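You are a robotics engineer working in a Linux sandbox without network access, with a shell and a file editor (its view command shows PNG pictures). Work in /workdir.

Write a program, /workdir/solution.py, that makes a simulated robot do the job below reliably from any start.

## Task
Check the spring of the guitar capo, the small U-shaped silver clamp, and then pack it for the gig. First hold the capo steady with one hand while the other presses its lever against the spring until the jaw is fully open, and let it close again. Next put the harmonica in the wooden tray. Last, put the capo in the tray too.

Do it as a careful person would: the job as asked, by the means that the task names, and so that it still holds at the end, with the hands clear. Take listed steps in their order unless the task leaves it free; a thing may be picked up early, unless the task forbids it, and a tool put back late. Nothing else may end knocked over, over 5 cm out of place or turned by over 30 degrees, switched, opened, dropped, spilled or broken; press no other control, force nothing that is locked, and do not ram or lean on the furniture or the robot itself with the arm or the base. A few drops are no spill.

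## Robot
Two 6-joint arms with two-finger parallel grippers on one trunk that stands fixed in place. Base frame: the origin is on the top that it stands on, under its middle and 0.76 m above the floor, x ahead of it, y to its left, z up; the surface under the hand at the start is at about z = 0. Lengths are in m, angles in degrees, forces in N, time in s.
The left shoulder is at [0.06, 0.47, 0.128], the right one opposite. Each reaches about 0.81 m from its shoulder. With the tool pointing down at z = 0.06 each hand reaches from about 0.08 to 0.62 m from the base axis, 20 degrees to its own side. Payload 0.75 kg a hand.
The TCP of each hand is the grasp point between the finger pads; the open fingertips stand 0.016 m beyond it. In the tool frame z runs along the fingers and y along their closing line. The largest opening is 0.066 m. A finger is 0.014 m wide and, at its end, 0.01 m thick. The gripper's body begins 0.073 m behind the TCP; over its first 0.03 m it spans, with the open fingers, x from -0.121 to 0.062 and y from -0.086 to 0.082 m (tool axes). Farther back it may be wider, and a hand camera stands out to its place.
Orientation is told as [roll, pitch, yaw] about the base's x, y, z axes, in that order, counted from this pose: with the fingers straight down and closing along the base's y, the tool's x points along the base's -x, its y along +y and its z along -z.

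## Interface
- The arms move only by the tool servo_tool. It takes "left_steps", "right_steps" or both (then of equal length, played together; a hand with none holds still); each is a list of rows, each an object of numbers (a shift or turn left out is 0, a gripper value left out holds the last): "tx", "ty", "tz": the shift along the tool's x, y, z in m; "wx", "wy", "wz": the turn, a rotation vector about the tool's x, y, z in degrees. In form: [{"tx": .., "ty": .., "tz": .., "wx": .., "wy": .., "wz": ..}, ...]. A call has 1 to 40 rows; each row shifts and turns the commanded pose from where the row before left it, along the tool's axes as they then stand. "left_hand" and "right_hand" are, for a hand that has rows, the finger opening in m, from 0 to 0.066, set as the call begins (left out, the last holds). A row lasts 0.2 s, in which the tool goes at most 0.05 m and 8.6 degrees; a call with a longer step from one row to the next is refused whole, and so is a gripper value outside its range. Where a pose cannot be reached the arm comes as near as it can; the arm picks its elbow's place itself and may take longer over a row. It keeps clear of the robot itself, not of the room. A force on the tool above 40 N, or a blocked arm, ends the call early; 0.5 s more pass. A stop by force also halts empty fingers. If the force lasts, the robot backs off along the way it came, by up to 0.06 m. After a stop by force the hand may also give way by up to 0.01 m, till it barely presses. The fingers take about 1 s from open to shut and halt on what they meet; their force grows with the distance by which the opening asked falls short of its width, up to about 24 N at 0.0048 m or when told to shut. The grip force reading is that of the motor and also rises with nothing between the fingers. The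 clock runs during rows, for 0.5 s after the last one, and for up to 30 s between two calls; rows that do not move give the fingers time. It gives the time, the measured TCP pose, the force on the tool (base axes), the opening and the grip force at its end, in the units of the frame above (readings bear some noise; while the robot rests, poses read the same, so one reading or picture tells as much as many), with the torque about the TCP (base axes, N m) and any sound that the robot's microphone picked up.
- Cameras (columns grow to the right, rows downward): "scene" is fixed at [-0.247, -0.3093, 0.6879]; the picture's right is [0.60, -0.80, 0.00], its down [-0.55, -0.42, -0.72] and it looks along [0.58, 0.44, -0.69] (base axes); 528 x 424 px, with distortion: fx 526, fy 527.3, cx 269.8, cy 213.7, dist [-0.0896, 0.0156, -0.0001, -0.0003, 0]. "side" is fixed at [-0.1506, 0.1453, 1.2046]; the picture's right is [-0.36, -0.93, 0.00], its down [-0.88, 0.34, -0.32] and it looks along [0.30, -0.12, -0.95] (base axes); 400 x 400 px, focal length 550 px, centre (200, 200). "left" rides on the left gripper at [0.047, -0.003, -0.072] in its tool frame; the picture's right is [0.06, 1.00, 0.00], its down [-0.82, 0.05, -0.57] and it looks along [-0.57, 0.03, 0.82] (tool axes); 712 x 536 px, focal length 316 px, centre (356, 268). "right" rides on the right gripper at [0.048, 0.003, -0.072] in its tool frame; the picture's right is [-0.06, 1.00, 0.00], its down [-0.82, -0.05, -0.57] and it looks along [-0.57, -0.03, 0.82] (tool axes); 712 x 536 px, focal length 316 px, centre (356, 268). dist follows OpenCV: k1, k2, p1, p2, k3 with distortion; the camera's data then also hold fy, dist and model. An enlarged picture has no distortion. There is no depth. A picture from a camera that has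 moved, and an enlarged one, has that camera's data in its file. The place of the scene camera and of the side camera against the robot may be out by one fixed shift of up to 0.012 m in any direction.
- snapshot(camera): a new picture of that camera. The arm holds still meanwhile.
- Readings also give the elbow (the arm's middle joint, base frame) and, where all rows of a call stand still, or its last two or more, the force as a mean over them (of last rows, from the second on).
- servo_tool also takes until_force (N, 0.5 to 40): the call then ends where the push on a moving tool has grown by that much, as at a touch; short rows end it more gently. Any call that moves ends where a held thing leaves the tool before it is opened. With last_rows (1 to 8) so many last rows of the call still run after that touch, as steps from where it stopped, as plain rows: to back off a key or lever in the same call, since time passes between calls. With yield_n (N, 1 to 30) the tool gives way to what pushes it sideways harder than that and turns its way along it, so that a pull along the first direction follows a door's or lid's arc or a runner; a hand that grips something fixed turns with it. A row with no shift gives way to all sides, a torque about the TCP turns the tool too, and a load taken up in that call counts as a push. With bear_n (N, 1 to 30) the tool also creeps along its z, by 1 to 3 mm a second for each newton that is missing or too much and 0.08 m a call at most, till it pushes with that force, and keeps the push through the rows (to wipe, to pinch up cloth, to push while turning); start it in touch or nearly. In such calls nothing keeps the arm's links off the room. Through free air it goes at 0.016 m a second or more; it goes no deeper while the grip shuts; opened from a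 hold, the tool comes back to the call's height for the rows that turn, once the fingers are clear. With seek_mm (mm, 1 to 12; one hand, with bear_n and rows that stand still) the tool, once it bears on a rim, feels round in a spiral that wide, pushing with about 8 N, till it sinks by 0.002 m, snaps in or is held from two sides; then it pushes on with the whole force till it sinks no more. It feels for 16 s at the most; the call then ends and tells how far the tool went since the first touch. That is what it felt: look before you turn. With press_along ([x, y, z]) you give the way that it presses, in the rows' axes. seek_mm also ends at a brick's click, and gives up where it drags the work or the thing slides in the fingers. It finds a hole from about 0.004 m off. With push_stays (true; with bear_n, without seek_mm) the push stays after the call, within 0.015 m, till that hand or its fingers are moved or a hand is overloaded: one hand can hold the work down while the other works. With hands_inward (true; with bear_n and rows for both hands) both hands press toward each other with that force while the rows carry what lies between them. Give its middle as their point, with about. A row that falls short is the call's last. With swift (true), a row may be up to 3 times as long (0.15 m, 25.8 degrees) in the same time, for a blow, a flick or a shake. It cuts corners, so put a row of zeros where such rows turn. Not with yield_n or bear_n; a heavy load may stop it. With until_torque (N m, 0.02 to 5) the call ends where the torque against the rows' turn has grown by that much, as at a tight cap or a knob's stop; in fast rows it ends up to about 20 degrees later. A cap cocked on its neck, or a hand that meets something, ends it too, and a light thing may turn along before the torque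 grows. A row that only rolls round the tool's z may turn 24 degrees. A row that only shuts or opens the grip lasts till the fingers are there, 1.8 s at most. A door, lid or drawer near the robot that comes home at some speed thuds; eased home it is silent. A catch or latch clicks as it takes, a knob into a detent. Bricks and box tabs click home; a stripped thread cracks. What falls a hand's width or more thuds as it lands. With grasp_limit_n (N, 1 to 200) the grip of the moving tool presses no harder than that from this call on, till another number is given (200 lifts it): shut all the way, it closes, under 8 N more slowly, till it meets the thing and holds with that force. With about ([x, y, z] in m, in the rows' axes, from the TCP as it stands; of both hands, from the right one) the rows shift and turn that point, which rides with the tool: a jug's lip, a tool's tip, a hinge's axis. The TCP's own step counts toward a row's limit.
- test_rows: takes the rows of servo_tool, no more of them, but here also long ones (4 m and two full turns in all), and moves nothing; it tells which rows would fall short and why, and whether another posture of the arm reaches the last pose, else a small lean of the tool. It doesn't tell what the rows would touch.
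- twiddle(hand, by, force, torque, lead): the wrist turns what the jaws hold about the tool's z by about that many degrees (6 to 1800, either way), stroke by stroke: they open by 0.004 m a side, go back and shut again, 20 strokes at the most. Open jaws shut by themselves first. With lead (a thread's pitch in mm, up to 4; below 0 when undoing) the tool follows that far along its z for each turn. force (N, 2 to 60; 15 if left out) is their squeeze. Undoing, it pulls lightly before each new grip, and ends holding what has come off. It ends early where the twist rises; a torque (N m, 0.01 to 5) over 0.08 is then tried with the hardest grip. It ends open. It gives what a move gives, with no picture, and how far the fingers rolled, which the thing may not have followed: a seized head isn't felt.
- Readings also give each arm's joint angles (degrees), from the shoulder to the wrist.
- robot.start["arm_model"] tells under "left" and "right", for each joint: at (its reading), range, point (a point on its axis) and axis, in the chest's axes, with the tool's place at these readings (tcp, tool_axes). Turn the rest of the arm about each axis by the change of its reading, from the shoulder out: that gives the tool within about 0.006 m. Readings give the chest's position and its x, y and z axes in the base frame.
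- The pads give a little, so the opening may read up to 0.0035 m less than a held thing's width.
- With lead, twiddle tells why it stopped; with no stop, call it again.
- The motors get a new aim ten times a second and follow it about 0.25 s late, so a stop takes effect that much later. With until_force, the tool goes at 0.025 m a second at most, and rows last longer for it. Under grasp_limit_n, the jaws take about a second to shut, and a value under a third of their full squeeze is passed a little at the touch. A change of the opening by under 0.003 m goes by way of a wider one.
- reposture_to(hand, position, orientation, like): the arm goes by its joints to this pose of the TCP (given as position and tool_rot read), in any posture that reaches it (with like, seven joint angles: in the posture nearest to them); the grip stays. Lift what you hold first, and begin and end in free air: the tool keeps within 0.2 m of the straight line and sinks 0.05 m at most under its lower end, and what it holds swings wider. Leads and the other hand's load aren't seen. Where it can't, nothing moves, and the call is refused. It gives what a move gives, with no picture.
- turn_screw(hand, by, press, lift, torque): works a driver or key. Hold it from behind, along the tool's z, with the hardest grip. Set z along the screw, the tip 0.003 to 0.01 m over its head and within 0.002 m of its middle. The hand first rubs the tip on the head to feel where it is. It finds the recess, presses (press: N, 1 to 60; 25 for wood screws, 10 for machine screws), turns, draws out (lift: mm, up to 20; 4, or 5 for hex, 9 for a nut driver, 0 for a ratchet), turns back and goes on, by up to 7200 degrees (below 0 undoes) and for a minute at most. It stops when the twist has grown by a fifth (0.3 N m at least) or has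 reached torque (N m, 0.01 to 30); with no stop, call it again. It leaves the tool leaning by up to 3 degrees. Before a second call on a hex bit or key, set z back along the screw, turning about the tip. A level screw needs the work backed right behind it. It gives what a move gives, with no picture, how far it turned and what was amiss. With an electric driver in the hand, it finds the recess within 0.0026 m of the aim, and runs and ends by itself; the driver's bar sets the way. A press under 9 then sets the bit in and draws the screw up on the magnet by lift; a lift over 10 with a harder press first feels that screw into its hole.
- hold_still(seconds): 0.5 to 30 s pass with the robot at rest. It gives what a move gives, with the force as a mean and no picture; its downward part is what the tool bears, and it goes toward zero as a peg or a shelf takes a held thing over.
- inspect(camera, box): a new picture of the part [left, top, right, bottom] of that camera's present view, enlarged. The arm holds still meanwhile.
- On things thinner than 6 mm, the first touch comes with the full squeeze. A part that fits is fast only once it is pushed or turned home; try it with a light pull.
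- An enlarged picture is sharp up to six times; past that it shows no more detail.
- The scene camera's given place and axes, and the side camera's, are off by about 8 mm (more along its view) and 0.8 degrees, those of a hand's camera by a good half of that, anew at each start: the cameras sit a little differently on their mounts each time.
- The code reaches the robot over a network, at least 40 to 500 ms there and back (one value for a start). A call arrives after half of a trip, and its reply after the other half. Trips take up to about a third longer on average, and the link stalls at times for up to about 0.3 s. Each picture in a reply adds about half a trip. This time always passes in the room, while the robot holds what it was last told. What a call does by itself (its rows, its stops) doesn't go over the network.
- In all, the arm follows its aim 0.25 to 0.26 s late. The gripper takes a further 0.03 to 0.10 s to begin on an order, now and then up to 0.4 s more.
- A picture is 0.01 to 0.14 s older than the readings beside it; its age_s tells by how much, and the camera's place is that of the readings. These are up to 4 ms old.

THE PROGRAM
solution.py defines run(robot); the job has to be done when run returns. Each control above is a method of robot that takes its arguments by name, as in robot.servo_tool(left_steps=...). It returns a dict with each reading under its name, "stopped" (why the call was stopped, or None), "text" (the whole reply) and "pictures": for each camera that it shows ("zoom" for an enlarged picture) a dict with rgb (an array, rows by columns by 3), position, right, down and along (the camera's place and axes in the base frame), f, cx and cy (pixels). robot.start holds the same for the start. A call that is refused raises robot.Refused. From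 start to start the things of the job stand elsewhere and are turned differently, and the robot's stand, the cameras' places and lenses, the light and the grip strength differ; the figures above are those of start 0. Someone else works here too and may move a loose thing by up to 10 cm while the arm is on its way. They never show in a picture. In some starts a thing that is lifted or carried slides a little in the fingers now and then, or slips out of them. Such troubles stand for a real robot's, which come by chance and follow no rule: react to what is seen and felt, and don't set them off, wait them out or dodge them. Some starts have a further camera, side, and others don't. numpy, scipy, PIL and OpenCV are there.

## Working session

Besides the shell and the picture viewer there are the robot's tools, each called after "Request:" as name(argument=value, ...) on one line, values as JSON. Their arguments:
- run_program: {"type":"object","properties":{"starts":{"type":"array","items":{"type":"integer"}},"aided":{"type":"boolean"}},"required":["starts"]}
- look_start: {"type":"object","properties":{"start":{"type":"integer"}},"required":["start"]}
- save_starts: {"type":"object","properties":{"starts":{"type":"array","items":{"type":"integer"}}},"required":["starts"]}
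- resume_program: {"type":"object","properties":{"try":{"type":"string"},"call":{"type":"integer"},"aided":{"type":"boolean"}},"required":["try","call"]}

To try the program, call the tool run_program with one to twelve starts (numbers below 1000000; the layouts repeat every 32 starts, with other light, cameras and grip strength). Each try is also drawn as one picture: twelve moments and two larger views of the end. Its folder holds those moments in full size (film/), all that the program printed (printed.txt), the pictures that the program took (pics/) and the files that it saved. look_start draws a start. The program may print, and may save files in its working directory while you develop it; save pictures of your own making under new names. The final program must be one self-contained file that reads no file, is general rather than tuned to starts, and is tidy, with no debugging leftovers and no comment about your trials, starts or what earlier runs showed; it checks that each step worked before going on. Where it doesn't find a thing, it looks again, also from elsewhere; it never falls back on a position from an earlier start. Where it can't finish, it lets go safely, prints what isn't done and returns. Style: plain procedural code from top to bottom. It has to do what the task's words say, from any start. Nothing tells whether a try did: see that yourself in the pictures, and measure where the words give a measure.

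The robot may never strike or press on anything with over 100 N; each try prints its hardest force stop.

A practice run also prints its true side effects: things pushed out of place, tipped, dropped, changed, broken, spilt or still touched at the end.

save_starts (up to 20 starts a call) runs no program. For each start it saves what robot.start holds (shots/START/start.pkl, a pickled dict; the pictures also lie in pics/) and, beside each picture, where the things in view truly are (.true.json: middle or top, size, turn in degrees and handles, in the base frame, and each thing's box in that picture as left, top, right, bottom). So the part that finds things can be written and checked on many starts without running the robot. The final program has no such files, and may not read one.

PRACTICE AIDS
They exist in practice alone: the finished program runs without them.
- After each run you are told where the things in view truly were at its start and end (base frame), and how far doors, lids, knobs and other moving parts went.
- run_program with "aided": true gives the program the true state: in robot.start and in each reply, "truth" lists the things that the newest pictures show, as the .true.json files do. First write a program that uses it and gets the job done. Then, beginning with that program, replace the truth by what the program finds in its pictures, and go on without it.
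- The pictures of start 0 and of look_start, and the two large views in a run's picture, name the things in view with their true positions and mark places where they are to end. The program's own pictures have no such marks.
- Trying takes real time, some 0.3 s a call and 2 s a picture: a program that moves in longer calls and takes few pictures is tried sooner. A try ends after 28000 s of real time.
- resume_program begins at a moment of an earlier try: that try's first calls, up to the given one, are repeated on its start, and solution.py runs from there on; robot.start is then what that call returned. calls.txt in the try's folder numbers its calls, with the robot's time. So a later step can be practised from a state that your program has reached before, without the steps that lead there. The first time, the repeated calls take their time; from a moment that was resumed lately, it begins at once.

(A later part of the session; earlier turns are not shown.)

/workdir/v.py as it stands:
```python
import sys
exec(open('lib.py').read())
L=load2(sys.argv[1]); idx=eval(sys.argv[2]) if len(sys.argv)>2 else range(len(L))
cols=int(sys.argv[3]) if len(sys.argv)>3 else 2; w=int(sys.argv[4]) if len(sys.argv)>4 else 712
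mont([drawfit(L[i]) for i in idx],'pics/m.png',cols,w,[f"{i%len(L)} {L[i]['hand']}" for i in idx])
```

```bash
cd /workdir && cat dev/pick.py dev/job.py dev/dbg.py
```

```text
# ---------------------------------------------------------------- picking up and setting down

LOOKOUTS = dict(
    capo=[(0.36, -0.12), (0.48, -0.12), (0.24, -0.12), (0.42, 0.02), (0.40, -0.28)],
    harmonica=[(0.21, 0.25), (0.33, 0.25), (0.12, 0.22), (0.42, 0.12), (0.27, 0.08)],
    tray=[(0.20, 0.02), (0.20, 0.10), (0.20, -0.06), (0.30, 0.02)])
INWARD = dict(left=-90, right=90)  # the yaw at which a hand's camera looks toward the other arm
PARKED = dict(left=tool_frame([0.30, 0.32, 0.22], [0, 0, 0]), right=tool_frame([0.38, -0.24, 0.22], [0, 0, 0]))
WALLS = [span for span, _ in TRAY["blocks"][:4]]
CAPO_GRIP = tool_frame([0.009, 0.0143, 0.001], [0, 0, 0]) @ frame(-TIP)
BENCH = frame([0.41, -0.12, 0.0], [0, 0, 0])  # free table in front of the right arm


def rise(hand, height):
    lack = height - tool(hand)[2, 3]
    if lack > 0.005:
        move(hand, within_reach(hand, shifted(tool(hand), [0, 0, lack])))


def park(hand):
    rise(hand, 0.15)
    move(hand, PARKED[hand], stride=0.035)


def look_down(hand, x, y, yaw, height):
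    """A picture from above that has a place in its upper half, which the fingers leave free."""
    rise(hand, 0.12)
    goal = frame([x, y, 0], [0, 0, yaw]) @ tool_frame([-0.03, 0, height], [0, 0, 0])
    move(hand, within_reach(hand, goal), stride=0.035, opening=None if holding(hand) else 0.066)
    return look_past(hand)


def search(hand, shape):
    """Look for a thing from above: over its last known place first, then from several other places."""
    name = shape["name"]
    for x, y in ([state[name][:2, 3]] if name in state else []) + LOOKOUTS[name]:
        view = look_down(hand, x, y, *((INWARD[hand], 0.25) if shape is TRAY else (0, 0.23)))
        pose = spot(view, shape, (x, y), 0.22)
        if pose is not None:
            state[name] = pose
            return pose
    return None


def nearest_turn(pose, old):
    """Of a pose and the same turned half round, the one that is closer to an older one."""
    return pose if pose[:3, 0] @ old[:3, 0] > 0 else pose @ frame(turn=[0, 0, 180])


def harmonica_grip(hand, pose):
    """A grip across the harmonica that keeps the fingers off the tray and the wrist near its middle."""
    options = []
    for turn, lean, along in np.ndindex(2, 5, 3):
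        lean, along = 7 * (lean - 2), 0.015 * (along - 1)
        grip = tool_frame([along, 0, 0.007], [lean, 0, 180 * turn]) @ frame(-TIP)
        room = clearance(apply(pose @ grip, finger_points(0.044)), state["tray"], WALLS)
        cost = abs(lean) / 7 + abs(along) / 0.012 - min(room, 0.007) / 0.001
        options.append((cost + abs(posture(hand, pose @ grip)[5]) / 1000, len(options), grip))
    return min(options)[2]


def come_down(hand, shape, grip, opening):
    """Lower the open fingers around a lying thing in stages, looking again at each; False if it is lost."""
    name = shape["name"]
    for gap in (0.08, 0.03, 0.005):
        last, near = state[name], gap < 0.01
        hover = within_reach(hand, shifted(last @ grip, [0, 0, shape["tall"] + gap - apply(grip, TIP)[2]]))
        settle(hand, hover, 0.06 * opening if near else 0.004, opening=opening if near else 0.05)
        found = spot(look(hand), shape, last[:2, 3], 0.03, slack=0.1)
        if found is None:
            return False
        state[name] = nearest_turn(found, last) if shape["turns"] < 360 else found
        change = inv(last) @ state[name]
        if abs(heading(change)) > 15 or np.linalg.norm(change[:2, 3]) > (0.008 if near else 0.03):
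            return False
    return settle(hand, within_reach(hand, state[name] @ grip), 0.0015, stride=0.012, tries=2)


def holding(hand):
    """Whether the fingers still have the thing; if it has slipped out, note where to look for it."""
    arm = state[hand]
    if arm["thing"] and reading(hand, "opening") < 0.004:
        state[arm["thing"]["name"]] = tool(hand) @ arm["held"]
        arm["thing"] = None
    return arm["thing"] is not None


def measure_held(hand, others=()):
    """Measure in a picture how the thing sits in the fingers."""
    arm = state[hand]
    if not holding(hand):
        return False
    view, shape, fits = look(hand), dict(arm["thing"], tint=None), []
    for held in (arm["held"], *others):
        for tilt in (0, -0.2, 0.2, -0.45, 0.45):
            pose, _, match, _ = best_fit(view, shape, [tool(hand) @ turned(held, TIP, [0, tilt, 0])],
                                         [0.005, 0.002, 0.003, 0.05, 0.08, 0.05, 1e-6])
            fits.append((match - 0.15 * abs(tilt), len(fits), pose))
    if max(fits)[0] > 0.7:
        arm["held"] = inv(tool(hand)) @ max(fits)[2]
    return holding(hand)


def pick_up(hand, shape):
    """Find a thing, grip it and lift it a little; nothing to do if the hand has it already."""
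    name = shape["name"]
    for _ in range(6):
        if holding(hand):
            break
        if search(hand, shape) is None:
            return False
        grip, opening = (CAPO_GRIP, 0.02) if shape is CAPO else (harmonica_grip(hand, state[name]), 0.044)
        if not come_down(hand, shape, grip, opening):
            set_fingers(hand, opening)
            continue
        if not 0.3 * opening < set_fingers(hand, 0) < 0.72 * opening:
            set_fingers(hand, opening)
            continue
        state[hand].update(thing=shape, held=inv(tool(hand)) @ state[name])
        move(hand, within_reach(hand, shifted(tool(hand), [0, 0, 0.03])), stride=0.012)
        measure_held(hand, [inv(grip)])
    return holding(hand)


def tool_for(hand, place, height):
    """The tool pose that has the held thing level above a place, as far as a small tilt of the hand allows."""
    arm = state[hand]
    goal = place @ inv(arm["held"])
    axis = np.cross(goal[:3, 2], [0, 0, -1])
    goal = turned(goal, apply(goal, TIP), axis * max(1 - np.radians(15) / (np.linalg.norm(axis) + 1e-9), 0))
    underside = np.vstack([box_points(span, 2) for span, _ in arm["thing"]["blocks"]]) * [1, 1, 0]
    sag = place[2, 3] - apply(within_reach(hand, goal) @ arm["held"], underside)[:, 2].min()
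    return within_reach(hand, shifted(goal, [0, 0, height + sag if height else 0]))


def carry(hand, place, height, within=0.005):
    """Bring the held thing over a place; False if it is lost on the way."""
    for _ in range(3):
        if holding(hand) and settle(hand, tool_for(hand, place, height), within, stride=0.018):
            break
    return holding(hand)


def set_down(hand, place):
    """Lower the held thing onto a place, open the fingers a little and lift them away."""
    arm = state[hand]
    if carry(hand, place, 0.012, 0.0025):
        move(hand, tool_for(hand, place, 0), stride=0.006)
    if holding(hand):
        state[arm["thing"]["name"]], arm["thing"] = place, None
        set_fingers(hand, reading(hand, "opening") + 0.009)
    rise(hand, 0.12)

# ---------------------------------------------------------------- checking the spring

LIFTED_CAPO = dict(CAPO, tint=None)  # in the air its metal mirrors the table, so any edge counts
FULLY_OPEN = 23.0  # degrees; the jaw's stop is at 25
PRESENTED = tool_frame([0.41, -0.06, 0.095], [0, 55, -90])
PRESS = frame([-0.021, -0.001, 0.004], [0, 60, 0]) @ frame([0.002, 0, 0] - TIP)  # left fingertips at the U's mouth


def jaw_angle():
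    """The jaw's angle in degrees as the holding hand's camera shows it; None if it does not."""
    if not holding("right"):
        return None
    _, angle, match, _ = best_fit(look("right"), LIFTED_CAPO, [tool("right") @ state["right"]["held"]],
                                  [0.002] * 3 + [0.04, 0.06, 0.04, 0.06], (0.25, 0.12, 0.06), np.radians(np.arange(0, 26, 5)))
    return np.degrees(angle) if match > 0.8 else None


def well_held():
    """Whether the capo sits about square in the fingers, with the tips well down on its bar."""
    held = state["right"]["held"]
    x, _, z = apply(inv(held), TIP)
    return np.degrees(np.linalg.norm(untwist(CAPO_GRIP @ held)[3:])) < 20 and -0.003 < x < 0.021 and z < 0.005


def present_capo():
    """Hold the capo out to the left hand, open end up; if it sits askew, set it down and grip it anew."""
    for _ in range(5):
        if not pick_up("right", CAPO):
            return False
        if well_held():
            rise("right", 0.08)
            if holding("right"):
                settle("right", PRESENTED, 0.006, stride=0.018)
            if measure_held("right") and well_held():
                return True
        if holding("right"):
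            rise("right", 0.07)
        if carry("right", BENCH, 0.05):
            set_down("right", BENCH)
    return False


def enter_capo(depth):
    """Guide the shut left fingers into the capo's U; gives the tool's pose there, or None."""
    capo = tool("right") @ state["right"]["held"]
    move("left", tool_frame([0.38, 0.15, 0.2], [0, 0, -90]), stride=0.035, opening=0)
    for back, count, step in ((0.05, 2, 0.009), (0.023, 1, 0.004), (0.01, 0, 0)):
        settle("left", capo @ PRESS @ frame([0, 0, -back]), 0.003 if count > 1 else 0.0015)
        view, grid = look("left"), step * np.arange(-count, count + 1)
        guesses = [shifted(capo, view["camera"][:3, :2] @ [x, y]) for x in grid for y in grid]
        capo, _, match, _ = best_fit(view, LIFTED_CAPO, guesses, [0.004 + 0.002 * count] * 3 + [0.04] * 3 + [1e-6],
                                     (0.25, 0.12, 0.06))
        if match < 0.8:
            return None
    if not (measure_held("right") and well_held()):
        return None
    inside = capo @ PRESS @ frame([0, 0, depth])
    return inside if move("left", inside, stride=0.008) else None


def press_lever(inside):
    """Part the left fingers so that one presses the lever to its stop, then ease it back; gives the angle reached."""
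    lead = state["left"]["command"] - joints("left")

    def part_fingers(opening):
        along = frame([0, -np.clip(opening - 0.006, 0, 0.02) / 2, 0])
        send({"left": [inverse("left", inside @ along, joints("left")) + lead] * 5}, opening)
        return reading("left", "opening")

    width, angle = 0.0, None
    for asked in np.arange(0.008, 0.05, 0.0032):
        before, width = width, part_fingers(asked)
        if asked > 0.02 and width - before < 0.0013:
            angle = jaw_angle()
        if (angle or 0) > FULLY_OPEN or width > 0.03 or not holding("right"):
            break
    for asked in [*np.arange(width + 0.004, 0.0032, -0.0032), 0]:
        part_fingers(asked)
    return angle


def check_spring():
    for depth in (0.007, 0.007, 0.009, 0.009, 0.011):
        if not present_capo():
            return False
        inside = enter_capo(depth)
        opened = None if inside is None else press_lever(inside)
        along_bar = (tool("right") @ state["right"]["held"])[:3, 0]
        move("left", shifted(tool("left"), -0.025 * along_bar), stride=0.004)
        move("left", tool("left") @ frame([0, 0, -0.05]))
        closed = jaw_angle()
        move("left", tool_frame([0.36, 0.20, 0.2], [0, 0, -90]), stride=0.035)
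        if opened is not None and opened > FULLY_OPEN and (closed is None or closed < 5):
            return True
    return False


# ---------------------------------------------------------------- packing

FLOOR = 0.006  # the height of the tray's floor
CARRY = 0.06  # a thing this far above the floor clears the tray's rim
HARMONICA_PLACE = frame([-0.028, 0.002, FLOOR], [0, 0, 33])  # in the tray's axes; leaves a corner for the capo


def find_tray(hand):
    tray = search(hand, TRAY)
    if tray is not None:
        state["tray"] = nearest_turn(tray, np.eye(4))
    return tray is not None


def tray_is_there(hand):
    """Carry the held thing over the tray and correct the tray's place from there; False if it does not show."""
    tray = state["tray"]
    over = tray @ frame([0.01, 0, FLOOR], [0, 0, INWARD[hand]]) @ tool_frame([-0.025, 0, 0], [0, 0, 0]) @ state[hand]["held"]
    if not carry(hand, frame([*over[:2, 3], FLOOR], [0, 0, heading(over)]), CARRY):
        return False
    view = look_past(hand)
    guesses = [tray @ frame([x, y, 0]) for x in (0, -0.018, 0.018) for y in (0, -0.018, 0.018)]
    pose, _, match, seen = best_fit(view, TRAY, guesses, [0.012, 0.012, 0.006, 0.04, 0.04, 0.06, 1e-6])
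    if match < TRAY["match"] or seen < 0.15 or not is_tray(view, pose):
        return False
    state["tray"] = level(view, pose)
    return True


def capo_place():
    """The place on the tray's floor with the most room for the capo and the fingers around it."""
    grip = inv(state["right"]["held"])
    points = np.vstack([apply(grip, finger_points(0.018))] + [box_points(span, 3) for span, _ in CAPO["blocks"]])
    shifts = np.mgrid[-0.06:0.061:0.004, -0.036:0.037:0.004, FLOOR:1].reshape(3, -1).T
    far = np.linalg.norm(apply(state["tray"], shifts) - state["right"]["points"][1], axis=1)
    options = []
    for yaw in range(-40, 141, 10):
        placed = apply(frame(turn=[0, 0, yaw]), points) + shifts[:, None]
        room = np.minimum(clearance(placed, np.eye(4), WALLS),
                          clearance(placed, state["packed"], [np.array([[-0.051, -0.014, -0.01], [0.051, 0.014, 0.021]])]))
        merit = room - 0.1 * np.maximum(far - 0.57, 0) - 1e-5 * abs(yaw - 50)
        options.append((merit.max(), yaw, shifts[merit.argmax()]))
    _, yaw, shift = max(options)
    return frame(shift, [0, 0, yaw])


def harmonica_place():
    grip = inv(state["left"]["held"])
    return nearest_turn(HARMONICA_PLACE, grip @ tool_frame([0, 0, 0], [0, 0, 0]))


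def put_in_tray(hand, place):
    """Set the held thing down in the tray; place() tells where, in the tray's axes."""
    rise(hand, 0.095)
    for _ in range(3):
        if holding(hand) and tray_is_there(hand):
            if measure_held(hand):
                target = state["tray"] @ place()
                if carry(hand, target, CARRY, 0.003) and measure_held(hand):
                    set_down(hand, target)
            return
        if not (holding(hand) and find_tray(hand)):
            return


def seen_in_tray(hand, shape):
    """The pose in the tray's axes at which a thing lies inside it; None if it is not seen there."""
    for shift, turn, height in ((0.0, 0, 0.21), (0.03, 25, 0.19), (0.02, -25, 0.25)):
        x, y = state["tray"][:2, 3]
        view = look_down(hand, x + shift, y, INWARD[hand] + turn, height)
        tray = spot(view, TRAY, (x, y), 0.13)
        if tray is None:
            continue
        state["tray"] = nearest_turn(tray, np.eye(4))
        pose = spot(view, shape, tray[:2, 3], 0.08)
        if pose is not None:
            inside = inv(state["tray"]) @ pose
            outline = apply(inside, np.vstack([box_points(span, 2) for span, _ in shape["blocks"]]))
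            if np.all(np.abs(outline[:, :2]) < [0.096, 0.061]):
                state[shape["name"]] = pose
                return frame([*inside[:2, 3], FLOOR], [0, 0, heading(inside)])
    return None


def pack(hand, shape, place):
    for _ in range(5):
        if not pick_up(hand, shape):
            return None
        put_in_tray(hand, place)
        if not holding(hand):
            pose = seen_in_tray(hand, shape)
            if pose is not None:
                return pose
    return None


def pack_harmonica():
    carry("right", BENCH, 0.03)
    if not find_tray("left"):
        return False
    state["packed"] = pack("left", HARMONICA, harmonica_place)
    return state["packed"] is not None


def pack_capo():
    park("left")
    return pack("right", CAPO, capo_place) is not None


def let_go():
    """Set down whatever is still held, and take both hands away."""
    for hand, x, y in (("left", 0.38, 0.22), ("right", *BENCH[:2, 3])):
        if holding(hand):
            place = frame([x, y, 0], [0, 0, heading(tool(hand) @ state[hand]["held"])])
            rise(hand, 0.09)
            if carry(hand, place, CARRY):
                set_down(hand, place)
        park(hand)


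def run(robot):
    set_up(robot)
    for hand in ("left", "right"):
        calibrate(hand, robot.start["pictures"][hand])
    steps = [("check the capo's spring", check_spring), ("put the harmonica in the tray", pack_harmonica),
             ("put the capo in the tray", pack_capo)]
    try:
        park("left")
        while steps and steps[0][1]():
            steps.pop(0)
    except robot.Refused as refusal:
        print("A call was refused:", refusal)
    try:
        let_go()
    except robot.Refused as refusal:
        print("A call was refused:", refusal)
    print("Not done: " + "; ".join(name for name, _ in steps) if steps else "All done.")

import pickle, time
np.set_printoptions(precision=4, suppress=True, linewidth=220)
LOG = []; DEPTH = [0]
def log(*a):
    with open('log.txt', 'a') as f: print('%6.1f' % state['readings']['t'], ' ' * DEPTH[0], *a, file=f)
def ps(p):
    if isinstance(p, np.ndarray) and p.shape == (4, 4):
        return '(%.1f %.1f %.1f | %.1f %.1f %.1f)' % (*(p[:3, 3] * 1000), *Rotation.from_matrix(p[:3, :3]).as_euler('xyz', degrees=True))
    if isinstance(p, dict): return p.get('name', 'view')
    if isinstance(p, float): return '%.4f' % p
    if isinstance(p, (list, tuple)) or callable(p): return '..'
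    return str(p)
def true(name):
    for x in state.get('truth', []):
        if x['name'] == name and (name != 'capo jaw' or 'now' in x): return x
def look(hand):
    r = state['robot'].snapshot(camera=hand)
    for x in r.get('truth', []):
        state['truth'] = [x] + [y for y in state.get('truth', []) if not (y['name'] == x['name'] and ('centre' in y) == ('centre' in x))]
    LOG.append(dict(tag=str(len(LOG)), hand=hand, pic=r['pictures'][hand], fits=[], correction=state[hand]['correction'], thing=state[hand]['thing'], held=state[hand].get('held'),
                    readings={k: v for k, v in state['readings'].items() if k not in ('pictures', 'text', 'truth')}, truth=list(r.get('truth', []))))
    view = hand_view(hand, r['pictures'][hand]); view['log'] = len(LOG) - 1
    return view
_best_fit = best_fit
def best_fit(view, shape, guesses, spread, *a, **k):
    r = _best_fit(view, shape, guesses, spread, *a, **k)
    LOG[view['log']]['fits'].append((shape, guesses, spread, r))
    t = true(dict(capo='guitar capo', harmonica='harmonica', tray='wooden tray')[shape['name']]); j = true('capo jaw')
    log('FIT', view['log'], shape['name'], ps(r[0]), 'jaw %.1f m %.2f s %.2f' % (np.degrees(r[1]), r[2], r[3]),
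        *(['TRUE', t.get('centre'), t.get('yaw'), j and j['now']] if t else []))
    return r
_move = move
def move(hand, goal, *a, **k):
    ok = _move(hand, goal, *a, **k)
    log('move', hand, np.round(goal[:3, 3] * 1000).astype(int), 'err', np.round((tool(hand)[:3, 3] - goal[:3, 3]) * 1000, 1), '%.1f' % np.degrees(np.linalg.norm(untwist(inv(goal) @ tool(hand))[3:])), 'F', np.round(reading(hand, 'ft_force')).astype(int), 'open', reading(hand, 'opening'))
    return ok
_send = send
def send(paths, opening=None):
    ok = _send(paths, opening)
    if not ok: log('STOPPED', state['readings']['stopped'])
    for h in paths:
        if opening is not None and abs(opening - state[h].get('asked', -1)) > 1e-6:
            state[h]['asked'] = opening; log('fingers', h, '%.4f' % opening, reading(h, 'opening'), reading(h, 'finger_force'))
    for line in state['readings']['text'].split('\n'):
        if 'sound' in line or 'thud' in line or 'heard' in line: log('SOUND', line)
    return ok
def traced(name):
    f = globals()[name]
    def g(*a, **k):
        log('>', name, *map(ps, a)); DEPTH[0] += 1
        r = f(*a, **k)
        DEPTH[0] -= 1
        log('<', name, ps(r), *(['held', ps(inv(state[a[0]]['held']))] if name == 'measure_held' else []))
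        return r
    globals()[name] = g
for _n in 'search come_down measure_held pick_up set_down jaw_angle present_capo enter_capo press_lever check_spring tray_is_there capo_place put_in_tray seen_in_tray pack let_go harmonica_grip'.split():
    if _n in globals(): traced(_n)
_run = run
def run(robot):
    t0 = time.time()
    try: _run(robot)
    finally:
        for l in LOG: l['pic'] = dict(l['pic'], rgb=cv2.imencode('.png', l['pic']['rgb'])[1])
        pickle.dump(LOG, open('log.pkl', 'wb')); log('END real %.0f s' % (time.time() - t0), 'cal', state['left'].get('calibrated'), state['right'].get('calibrated'))
```

```bash
cd /workdir && ls runs | tail -12 && cut -c1-190 runs/017_start18/log.txt | sed -n '/> pack left/,$p' | grep -v '> ' | head -70
```

```text
010_start0
011_start0
012_start0
013_start0
014_start0
015_start0
016_start0
016_start2
017_start13
017_start18
017_start2
017_start23
 237.9     move left [180 250 230] err [-1.4 -0.2  3.4] 0.9 F [  6 -12   6] open 0.0661
 237.9     FIT 21 harmonica (251.4 115.3 -2.6 | -0.1 0.1 171.7) jaw 0.0 m 0.82 s 0.51 TRUE [0.248, 0.129, 0.011] -8.0 -0.0
 237.9    < search (249.9 115.9 -0.1 | 0.0 0.0 171.7)
 237.9    < harmonica_grip (-3.6 -4.0 23.0 | -166.0 0.0 -0.0)
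 244.7     fingers left 0.0500 0.0501 0.1
 244.7     move left [254 119 117] err [ 1.4  1.8 -5.5] 1.0 F [-8 11 -1] open 0.0501
 246.4     move left [254 119 117] err [ 0.4 -0.7  2.6] 0.5 F [ 6 -8 -3] open 0.0501
 246.4     FIT 22 harmonica (247.2 121.9 -8.4 | 0.1 0.4 173.2) jaw -0.0 m 0.85 s 1.00 TRUE [0.248, 0.129, 0.011] -8.0 -0.0
 249.7     move left [249 126  65] err [-0.3 -0.8  0.8] 0.2 F [ 2 -2  6] open 0.0501
 249.7     FIT 23 harmonica (248.3 114.8 -0.0 | 0.9 -1.5 1.9) jaw -0.0 m 0.63 s 1.00 TRUE [0.248, 0.129, 0.011] -8.0 -0.0
 253.2     fingers left 0.0440 0.0438 0.2
 253.2     move left [251 118  42] err [ 1.8 -6.5 14.5] 2.4 F [-1  3 26] open 0.0438
 255.1     STOPPED stopped in row 4 (left hand): the force on the tool passed its limit at 42 N (the readings are from after the stop); the commanded pose is now the measured one
 255.1     move left [251 118  42] err [ 1.7 -6.4 15. ] 2.3 F [-2  5  3] open 0.0437
 255.1     FIT 24 harmonica (253.9 124.2 -5.1 | 0.9 -1.0 173.0) jaw -0.0 m 0.88 s 0.89 TRUE [0.248, 0.129, 0.011] -8.0 -0.0
 255.1    < come_down False
 261.0     move left [253 111 120] err [ 0.   1.1 -1.5] 0.1 F [  0  -1 -10] open 0.0441
 264.6     fingers left 0.0660 0.0663 0.1
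 264.6     move left [224 125 230] err [ 0.9 -1.3 -0.6] 0.3 F [-6 15 -8] open 0.0663
 264.6     FIT 25 harmonica (247.2 120.0 -8.1 | 0.2 -0.9 -7.8) jaw -0.0 m 0.95 s 1.00 TRUE [0.248, 0.129, 0.011] -8.0 -0.0
 264.6    < search (242.0 119.7 -0.3 | 0.0 0.0 -7.8)
 264.6    < harmonica_grip (-18.6 4.0 23.0 | 166.0 0.0 0.0)
 278.6     fingers left 0.0500 0.0497 0.1
 278.6     move left [224 126 117] err [-0.5  1.4  3.7] 0.3 F [ 1 -2  6] open 0.0497
 280.3     move left [224 126 117] err [-0.7 -0.3 -1.1] 0.2 F [-2  5  2] open 0.0497
 280.3     FIT 26 harmonica (240.7 122.2 -5.3 | -1.3 -0.0 -5.7) jaw -0.0 m 0.87 s 0.72 TRUE [0.248, 0.129, 0.011] -8.0 -0.0
 283.6     move left [223 131  66] err [-0.3 -2.6  0.8] 0.3 F [ 1 -2  7] open 0.0497
 283.6     FIT 27 harmonica (235.3 121.9 -11.7 | -0.4 -0.8 172.6) jaw -0.0 m 0.95 s 0.76 TRUE [0.248, 0.129, 0.011] -8.0 -0.0
 287.0     fingers left 0.0440 0.0438 0.1
 287.0     move left [220 129  37] err [0.2 2.  0.6] 0.1 F [ 2 -2  7] open 0.0438
 287.0     FIT 28 harmonica (235.0 122.1 -8.0 | -1.7 -0.2 -7.2) jaw -0.0 m 0.92 s 0.72 TRUE [0.248, 0.129, 0.011] -8.0 -0.0
 290.3     move left [218 130  17] err [ 1.1 -0.9  7.9] 0.3 F [ 1  5 32] open 0.0452
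 291.8     STOPPED stopped in row 3 (left hand): the force on the tool passed its limit at 53 N (the readings are from after the stop); the commanded pose is now the measured one
 291.8     move left [218 130  17] err [ 1.  -1.9  8.8] 1.0 F [-1  2  1] open 0.0479
 291.8    < come_down False
 296.7     move left [219 129 120] err [ 1.   2.6 -1.9] 0.4 F [  1   0 -10] open 0.0449
 308.1     fingers left 0.0660 0.0659 0.0
 308.1     move left [206 124 230] err [-1.5 -0.9 -0.3] 0.1 F [-5 14 -8] open 0.0659
 308.1     FIT 29 harmonica (248.5 120.2 -11.0 | 0.5 -1.7 -7.5) jaw -0.0 m 1.00 s 1.00 TRUE [0.248, 0.129, 0.011] -8.0 -0.0
 308.1    < search (238.7 119.1 -0.4 | 0.0 0.0 -7.5)
 308.1    < harmonica_grip (-18.6 4.0 23.0 | 166.0 0.0 0.0)
 322.5     fingers left 0.0500 0.0498 0.0
 322.5     move left [221 125 117] err [1.  0.3 0.4] 0.5 F [ 1 -4  5] open 0.0498
 322.5     FIT 30 harmonica (240.7 121.9 -5.5 | 1.8 0.2 174.5) jaw -0.0 m 0.86 s 0.72 TRUE [0.248, 0.129, 0.011] -8.0 -0.0
 326.1     move left [223 131  66] err [-0.7 -1.1  0.8] 0.4 F [ 1 -2  7] open 0.0498
 326.1     FIT 31 harmonica (235.2 121.4 -11.9 | 0.1 -0.4 172.7) jaw 0.0 m 0.95 s 0.76 TRUE [0.248, 0.129, 0.011] -8.0 -0.0
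 329.4     fingers left 0.0440 0.0439 0.1
 329.4     move left [219 129  37] err [1.  0.5 0.8] 0.4 F [ 2 -2  7] open 0.0439
 329.4     FIT 32 harmonica (234.3 121.8 -9.3 | 0.7 -0.1 172.5) jaw 0.0 m 0.93 s 0.72 TRUE [0.248, 0.129, 0.011] -8.0 -0.0
 332.9     move left [217 129  17] err [ 0.7 -1.7  9. ] 0.6 F [-2  8 29] open 0.0445
 334.4     STOPPED stopped in row 3 (left hand): the force on the tool passed its limit at 47 N (the readings are from after the stop); the commanded pose is now the measured one
 334.4     move left [217 129  17] err [ 0.8 -3.   9.9] 1.0 F [ 0 -1  4] open 0.0477
 334.4    < come_down False
 339.2     move left [218 127 120] err [-0.2  1.3 -0.8] 0.5 F [ -1   0 -10] open 0.0448
 350.6     fingers left 0.0660 0.0661 0.0
 350.6     move left [205 123 230] err [-0.  -0.2 -1.7] 0.2 F [-5 15 -9] open 0.0661
 350.6     FIT 33 harmonica (248.5 120.2 -10.9 | 0.4 -1.5 -7.4) jaw 0.0 m 0.99 s 1.00 TRUE [0.248, 0.129, 0.011] -8.0 -0.0
 350.6    < search (239.5 119.1 -0.4 | 0.0 0.0 -7.4)
 350.6    < harmonica_grip (-18.6 4.0 23.0 | 166.0 0.0 0.0)
 365.8     fingers left 0.0500 0.0496 0.1
 365.8     move left [222 125 117] err [ 1.  -0.1 -0.2] 0.4 F [1 0 6] open 0.0496
 365.8     FIT 34 harmonica (241.2 122.1 -4.7 | -1.5 -0.1 -5.7) jaw -0.0 m 0.87 s 0.72 TRUE [0.248, 0.129, 0.011] -8.0 -0.0
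 369.2     move left [224 131  66] err [-1.1 -1.   0.5] 0.4 F [ 1 -2  7] open 0.0496
 369.2     FIT 35 harmonica (234.6 121.2 -12.9 | 0.0 -0.5 172.6) jaw -0.0 m 0.92 s 0.77 TRUE [0.248, 0.129, 0.011] -8.0 -0.0
 372.4     fingers left 0.0440 0.0437 0.0
 372.4     move left [219 129  36] err [ 0.5  1.1 -0.1] 0.2 F [ 2 -2  8] open 0.0437
 372.4     FIT 36 harmonica (235.8 122.1 -7.0 | -0.6 -0.8 -7.0) jaw -0.0 m 0.94 s 0.72 TRUE [0.248, 0.129, 0.011] -8.0 -0.0
 375.8     move left [218 129  18] err [ 0.5 -0.   7.8] 0.3 F [ 0  2 25] open 0.0444
 377.2     STOPPED stopped in row 3 (left hand): the force on the tool passed its limit at 51 N (the readings are from after the stop); the commanded pose is now the measured one
 377.2     move left [218 129  18] err [ 0.8 -0.8  8.5] 0.7 F [-2 -1  0] open 0.0451
```

```bash
cd /workdir && cut -c1-170 runs/017_start13/log.txt | sed -n '/> enter_capo/,/< check_spring/p' | grep -v '> ' | head -110
```

```text
  57.4    fingers left 0.0000 0.0 25.1
  57.4    move left [380 150 200] err [ 1.7  0.3 -8.4] 0.9 F [-12  14  -8] open 0.0
  62.9    move left [396  30 147] err [ 0.3 -0.8  1.7] 0.1 F [14 -9 -4] open 0.0
  62.9    FIT 6 capo (382.1 -50.0 102.0 | -1.8 53.1 -94.7) jaw -0.0 m 0.91 s 0.96 TRUE [0.4, -0.047, 0.111] -95.0 -0.0
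  71.7    move left [384  -5 138] err [-1.   1.7 -2.6] 0.5 F [-12  11   1] open 0.0
  73.4    move left [384  -5 138] err [ 0.7 -0.9  1. ] 0.3 F [-4  5  2] open 0.0
  75.2    move left [384  -5 138] err [-0.5 -0.9 -0.1] 0.3 F [13 -9 -4] open 0.0
  75.2    FIT 7 capo (384.3 -52.2 100.9 | 1.2 55.4 -94.9) jaw 0.0 m 0.87 s 0.91 TRUE [0.399, -0.046, 0.113] -95.0 -0.0
  79.5    move left [386 -20 133] err [-1.7 -0.1 -2.4] 0.3 F [-11  12   1] open 0.0
  81.3    move left [386 -20 133] err [ 1.3  0.4 -1.3] 0.4 F [-12  10   1] open 0.0
  83.0    move left [386 -20 133] err [ 0.2 -0.2 -0.2] 0.3 F [ 10 -11  -4] open 0.0
  83.0    FIT 8 capo (385.8 -50.3 101.7 | 1.4 56.5 -95.6) jaw -0.0 m 0.90 s 0.78 TRUE [0.399, -0.046, 0.114] -95.0 -0.0
  83.0     FIT 9 capo (395.0 -38.6 102.9 | -0.8 53.8 -90.1) jaw -0.0 m 0.97 s 0.51 TRUE [0.399, -0.046, 0.115] -95.0 -0.0
  83.0     FIT 9 capo (395.1 -39.7 103.0 | -0.6 47.0 -88.9) jaw 0.0 m 0.94 s 0.48 TRUE [0.399, -0.046, 0.115] -95.0 -0.0
  83.0     FIT 9 capo (395.0 -36.8 103.3 | -1.0 63.0 -90.7) jaw -0.0 m 0.96 s 0.50 TRUE [0.399, -0.046, 0.115] -95.0 -0.0
  83.0     FIT 9 capo (394.5 -42.9 104.9 | -2.6 34.2 -89.6) jaw 0.0 m 0.93 s 0.50 TRUE [0.399, -0.046, 0.115] -95.0 -0.0
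  83.0     FIT 9 capo (395.3 -37.3 104.5 | -0.9 69.2 -90.5) jaw -0.0 m 0.90 s 0.51 TRUE [0.399, -0.046, 0.115] -95.0 -0.0
  83.0    < measure_held True held (12.2 13.2 18.3 | 179.0 -1.9 -179.5)
  88.2    move left [386 -34 127] err [4.1 4.9 2.6] 0.6 F [-12  18   4] open 0.0
  88.2   < enter_capo (386.4 -34.3 127.1 | 178.3 63.5 81.6)
  90.0    fingers left 0.0080 0.0051 0.0
  91.9    fingers left 0.0112 0.0076 0.1
  93.8    fingers left 0.0144 0.0114 0.1
  95.7    fingers left 0.0176 0.0143 0.1
  97.6    fingers left 0.0208 0.0171 0.0
  99.4    fingers left 0.0240 0.0204 0.0
 101.3    fingers left 0.0272 0.023 0.1
 103.4    fingers left 0.0304 0.0272 0.1
 103.4    SOUND heard: thud
 105.5    fingers left 0.0336 0.0331 0.1
 107.5    fingers left 0.0371 0.0368 0.1
 109.4    fingers left 0.0339 0.0334 0.0
 111.3    fingers left 0.0307 0.0308 0.0
 113.2    fingers left 0.0275 0.0277 0.2
 115.0    fingers left 0.0243 0.0249 0.0
 116.9    fingers left 0.0211 0.0209 0.1
 118.8    fingers left 0.0179 0.0179 0.1
 120.7    fingers left 0.0147 0.0144 0.1
 122.6    fingers left 0.0115 0.0122 0.8
 124.4    fingers left 0.0083 0.0094 3.8
 126.3    fingers left 0.0051 0.0089 21.8
 128.2    fingers left 0.0000 0.0089 21.7
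 128.2   < press_lever None
 131.6   move left [377 -27 144] err [ -5.6  -5.9 -16.3] 1.8 F [ 11 -22 -11] open 0.0087
 133.2   STOPPED stopped in row 4 (left hand): the force on the tool passed its limit at 40 N (the readings are from after the stop); the commanded pose is now the measur
 133.2   move left [379  11 151] err [-11.5 -19.7 -11.5] 1.0 F [-11  13   2] open 0.0087
 133.2    FIT 10 capo (386.2 -24.2 118.8 | -2.8 52.6 -92.8) jaw -1.7 m 0.97 s 0.50 TRUE [0.39, -0.03, 0.129] -96.0 -0.0
 133.2   < jaw_angle -1.6503
 137.5   STOPPED stopped in row 8 (left hand): the held thing left the tool; the commanded pose is now the measured one
 137.5   move left [360 200 200] err [   4.2 -160.4  -40.3] 53.3 F [ 4 -2  7] open 0.0001
 137.5    < pick_up True
 139.6    move right [410 -60  95] err [-2.   3.5  6.1] 0.9 F [-8 -6  2] open 0.009
 141.3    move right [410 -60  95] err [ 0.5 -0.3 -0.8] 0.2 F [-2  0  3] open 0.009
 141.3     FIT 11 capo (397.4 -33.1 87.5 | -0.2 42.7 -92.3) jaw 0.0 m 0.97 s 0.57 TRUE [0.401, -0.039, 0.101] -94.0 -0.0
 141.3     FIT 11 capo (397.1 -33.0 87.2 | -1.2 34.5 -91.6) jaw 0.0 m 1.00 s 0.57 TRUE [0.401, -0.039, 0.101] -94.0 -0.0
 141.3     FIT 11 capo (397.1 -32.3 89.5 | -4.9 59.7 -95.6) jaw -0.0 m 0.82 s 0.55 TRUE [0.401, -0.039, 0.101] -94.0 -0.0
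 141.3     FIT 11 capo (397.2 -33.9 88.0 | -0.8 27.3 -90.7) jaw -0.0 m 1.00 s 0.54 TRUE [0.401, -0.039, 0.101] -94.0 -0.0
 141.3     FIT 11 capo (398.6 -33.7 93.5 | -6.5 72.9 -98.3) jaw 0.0 m 0.75 s 0.54 TRUE [0.401, -0.039, 0.101] -94.0 -0.0
 141.3    < measure_held True held (18.2 13.7 21.3 | 179.7 -20.4 -178.8)
 149.3    move right [ 427 -106   76] err [ 0.1  0.3 -1.3] 0.1 F [-21 -18  -5] open 0.009
 151.6     move right [ 427 -106   38] err [1.6 0.8 1.7] 0.3 F [4 5 6] open 0.009
 153.9     move right [ 427 -106   22] err [ 0.6 -0.8 -0.6] 0.2 F [4 4 6] open 0.009
 156.4     fingers right 0.0180 0.0178 0.0
 159.2     move right [ 427 -107  120] err [ 0.3 -0.9 -4.5] 0.6 F [-19 -17  -6] open 0.0178
 159.2    < set_down None
 161.8      fingers right 0.0660 0.0658 0.0
 161.8      move right [ 380 -120  230] err [-1.5  1.   4. ] 0.8 F [16 17 10] open 0.0658
 161.8      FIT 12 capo (417.2 -121.5 4.8 | 2.2 -0.1 0.7) jaw 0.0 m 0.95 s 1.00 TRUE [0.41, -0.123, 0.006] -1.0 -0.0
 161.8     < search (418.1 -130.0 0.2 | 0.0 0.0 0.7)
 169.0      fingers right 0.0500 0.0496 0.0
 169.0      move right [ 431 -116  109] err [-1.3 -1.2  0. ] 0.4 F [1 1 4] open 0.0496
 169.0      FIT 13 capo (414.2 -122.1 -1.6 | -1.0 0.6 0.3) jaw -0.0 m 0.85 s 1.00 TRUE [0.41, -0.123, 0.006] -1.0 -0.0
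 173.6      move right [ 427 -106   58] err [0.2 0.9 1.6] 0.4 F [4 4 6] open 0.0496
 173.6      FIT 14 capo (412.9 -121.3 -2.3 | -0.3 -2.3 0.7) jaw -0.0 m 0.89 s 0.95 TRUE [0.41, -0.123, 0.006] -1.0 -0.0
 178.0      fingers right 0.0200 0.0196 0.1
 178.0      move right [ 423 -106   32] err [ 0.5 -0.7 -1. ] 0.4 F [4 4 5] open 0.0196
 179.8      move right [ 423 -106   32] err [-0.6 -0.2 -0.5] 0.4 F [-15 -15  -1] open 0.0196
 179.8      FIT 15 capo (412.1 -120.8 -2.6 | -0.4 -2.6 1.2) jaw 0.0 m 0.91 s 0.74 TRUE [0.41, -0.123, 0.006] -1.0 -0.0
 184.4      move right [ 423 -106   16] err [1.8 0.9 0.1] 0.4 F [4 4 6] open 0.0196
 186.2      move right [ 423 -106   16] err [-0.8 -1.3 -0.3] 0.2 F [16 15 -1] open 0.0195
 186.2     < come_down True
 188.6     fingers right 0.0000 0.009 32.9
 191.1     move right [ 422 -108   46] err [-0.6 -0.1 -2.8] 0.3 F [-2 -2 -9] open 0.009
 191.1      FIT 16 capo (409.6 -121.6 25.7 | -0.3 -3.6 0.8) jaw 0.0 m 0.94 s 0.50 TRUE [0.408, -0.124, 0.034] -1.0 -0.0
 191.1      FIT 16 capo (410.2 -121.9 25.3 | -1.9 -6.8 1.0) jaw 0.0 m 0.97 s 0.50 TRUE [0.408, -0.124, 0.034] -1.0 -0.0
 191.1      FIT 16 capo (409.0 -122.0 23.6 | -1.7 5.9 0.2) jaw -0.0 m 0.91 s 0.51 TRUE [0.408, -0.124, 0.034] -1.0 -0.0
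 191.1      FIT 16 capo (411.0 -121.7 26.7 | -2.9 -13.3 1.9) jaw -0.0 m 0.95 s 0.49 TRUE [0.408, -0.124, 0.034] -1.0 -0.0
 191.1      FIT 16 capo (413.3 -121.7 21.5 | -0.2 17.7 -0.6) jaw -0.0 m 0.83 s 0.46 TRUE [0.408, -0.124, 0.034] -1.0 -0.0
 191.1      FIT 16 capo (409.8 -121.6 25.7 | -0.5 -4.8 0.7) jaw 0.0 m 0.94 s 0.50 TRUE [0.408, -0.124, 0.034] -1.0 -0.0
 191.1      FIT 16 capo (410.2 -121.9 25.3 | -2.2 -7.1 1.0) jaw -0.0 m 0.97 s 0.50 TRUE [0.408, -0.124, 0.034] -1.0 -0.0
 191.1      FIT 16 capo (408.7 -121.9 23.9 | -1.0 6.0 -0.2) jaw 0.0 m 0.89 s 0.51 TRUE [0.408, -0.124, 0.034] -1.0 -0.0
 191.1      FIT 16 capo (411.0 -121.7 26.7 | -3.1 -13.4 1.9) jaw 0.0 m 0.95 s 0.49 TRUE [0.408, -0.124, 0.034] -1.0 -0.0
 191.1      FIT 16 capo (412.7 -121.9 22.2 | -1.4 17.9 -0.6) jaw -0.0 m 0.81 s 0.46 TRUE [0.408, -0.124, 0.034] -1.0 -0.0
 191.1     < measure_held True held (13.2 13.5 16.7 | 178.1 -7.5 -179.2)
 191.1    < pick_up True
 197.0    move right [ 421 -108   80] err [-0.4 -0.2  0.4] 0.0 F [ -2  -2 -10] open 0.009
 203.2    move right [410 -60  95] err [0.1 1.4 3.4] 0.6 F [14  8 -6] open 0.009
 203.2     FIT 17 capo (396.2 -37.8 97.3 | -2.7 50.0 -89.9) jaw -0.0 m 0.97 s 0.48 TRUE [0.401, -0.045, 0.109] -95.0 -0.0
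 203.2     FIT 17 capo (396.2 -39.0 96.9 | -2.5 41.9 -88.6) jaw -0.0 m 0.93 s 0.49 TRUE [0.401, -0.045, 0.109] -95.0 -0.0
 203.2     FIT 17 capo (396.7 -37.9 98.0 | -0.7 53.4 -90.6) jaw 0.0 m 0.95 s 0.52 TRUE [0.401, -0.045, 0.109] -95.0 -0.0
 203.2     FIT 17 capo (396.4 -41.3 99.0 | -2.7 28.8 -87.6) jaw -0.0 m 0.93 s 0.51 TRUE [0.401, -0.045, 0.109] -95.0 -0.0
 203.2     FIT 17 capo (396.5 -35.9 98.0 | -2.6 67.0 -91.1) jaw -0.0 m 0.93 s 0.51 TRUE [0.401, -0.045, 0.109] -95.0 -0.0
 203.2    < measure_held True held (12.6 13.1 17.3 | 177.3 -5.3 -179.4)
 203.2   < present_capo True
 209.7    move left [380 150 200] err [-0.6 -0.3 -4.8] 0.7 F [ 13 -12   3] open 0.0001
 215.5    move left [394  34 140] err [-0.8  0.  -1.4] 0.5 F [13 -8 -3] open 0.0001
 215.5    FIT 18 capo (380.8 -46.7 104.3 | -6.3 50.9 -94.5) jaw -0.0 m 0.90 s 0.91 TRUE [0.4, -0.045, 0.11] -94.0 -0.0
 222.2    move left [382   0 139] err [-1.4  0.4 -2.8] 0.3 F [-11  10   2] open 0.0001
 223.9    move left [382   0 139] err [-0.1  0.6 -1.8] 0.1 F [-6  4 -4] open 0.0001
 225.6    move left [382   0 139] err [ 0.5 -0.5  1.3] 0.2 F [-2  1 -7] open 0.0001
```

```bash
cd /workdir && python v.py runs/017_start18 "[21,22,23,24,27,28]" 3 520 && cp pics/m.png pics/a.png && python v.py runs/017_start13 "[8,9,10,20,21,22]" 3 520 && cp pics/m.png pics/b.png; cut -c1-170 runs/017_start13/log.txt | sed -n '/FIT 19/,/< check_spring/p' | grep -v '> ' | head -60
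```

```text
 225.6    FIT 19 capo (384.2 -50.5 104.9 | -2.3 51.2 -93.8) jaw -0.0 m 0.89 s 0.90 TRUE [0.399, -0.045, 0.112] -94.0 -0.0
 229.7    move left [385 -16 135] err [-0.5 -0.4 -0.6] 0.2 F [-13  11   2] open 0.0001
 229.7    FIT 20 capo (385.2 -48.6 106.3 | -0.6 51.6 -93.6) jaw -0.0 m 0.82 s 0.75 TRUE [0.399, -0.045, 0.112] -94.0 -0.0
 229.7     FIT 21 capo (395.0 -38.1 101.2 | -2.0 50.8 -89.3) jaw -0.0 m 0.97 s 0.48 TRUE [0.399, -0.045, 0.113] -94.0 -0.0
 229.7     FIT 21 capo (395.0 -39.1 100.7 | -1.8 42.3 -88.2) jaw -0.0 m 0.92 s 0.49 TRUE [0.399, -0.045, 0.113] -94.0 -0.0
 229.7     FIT 21 capo (394.9 -35.6 100.4 | -2.6 60.3 -90.4) jaw -0.0 m 0.97 s 0.50 TRUE [0.399, -0.045, 0.113] -94.0 -0.0
 229.7     FIT 21 capo (395.0 -41.1 102.1 | -2.6 32.1 -87.6) jaw -0.0 m 0.93 s 0.51 TRUE [0.399, -0.045, 0.113] -94.0 -0.0
 229.7     FIT 21 capo (395.2 -36.2 101.8 | -1.6 67.0 -90.1) jaw -0.0 m 0.92 s 0.51 TRUE [0.399, -0.045, 0.113] -94.0 -0.0
 229.7    < measure_held True held (12.6 12.8 17.8 | 177.3 -4.7 -179.5)
 234.7    move left [385 -30 130] err [3.1 2.9 2. ] 0.4 F [-12  16   2] open 0.0001
 234.7   < enter_capo (385.3 -30.5 130.2 | -179.0 68.4 87.7)
 236.6    fingers left 0.0080 0.005 0.1
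 238.4    fingers left 0.0112 0.0076 0.0
 240.3    fingers left 0.0144 0.0114 0.1
 242.2    fingers left 0.0176 0.0138 0.0
 244.1    fingers left 0.0208 0.0169 0.1
 245.9    fingers left 0.0240 0.0199 0.1
 247.8    fingers left 0.0272 0.0225 0.1
 254.5    fingers left 0.0304 0.0247 0.1
 254.5    SOUND heard: thud
 261.2    fingers left 0.0336 0.0252 0.1
 261.2     FIT 22 capo (399.0 -44.2 98.6 | -3.4 51.4 -92.1) jaw 25.2 m 0.97 s 0.51 TRUE [0.403, -0.052, 0.11] -96.0 25.0
 261.2    < jaw_angle 25.1563
 264.6    fingers left 0.0292 0.0242 0.1
 266.5    fingers left 0.0260 0.0242 0.1
 268.4    fingers left 0.0228 0.0192 0.0
 271.0    fingers left 0.0196 0.0187 0.1
 272.9    fingers left 0.0164 0.0137 0.0
 274.8    fingers left 0.0132 0.0105 0.1
 276.6    fingers left 0.0100 0.0071 0.1
 278.5    fingers left 0.0068 0.0033 0.1
 280.4    fingers left 0.0036 0.002 0.2
 282.5    fingers left 0.0000 0.0 25.8
 282.5   < press_lever 25.1563
 285.8   move left [386 -15 151] err [-1.4 -3.4 -0.5] 0.3 F [ 11 -13  -4] open 0.0
 287.9   move left [388  28 168] err [-0.7 -0.3  2.2] 0.4 F [ 11 -12  -3] open 0.0
 287.9    FIT 23 capo (395.7 -39.2 101.3 | -0.0 49.4 -88.3) jaw 1.1 m 0.96 s 0.48 TRUE [0.4, -0.047, 0.113] -93.0 -0.0
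 287.9   < jaw_angle 1.0594
 295.1   move left [360 200 200] err [1.4 1.2 1.8] 0.7 F [12 -9  3] open 0.0
 295.1  < check_spring True
```

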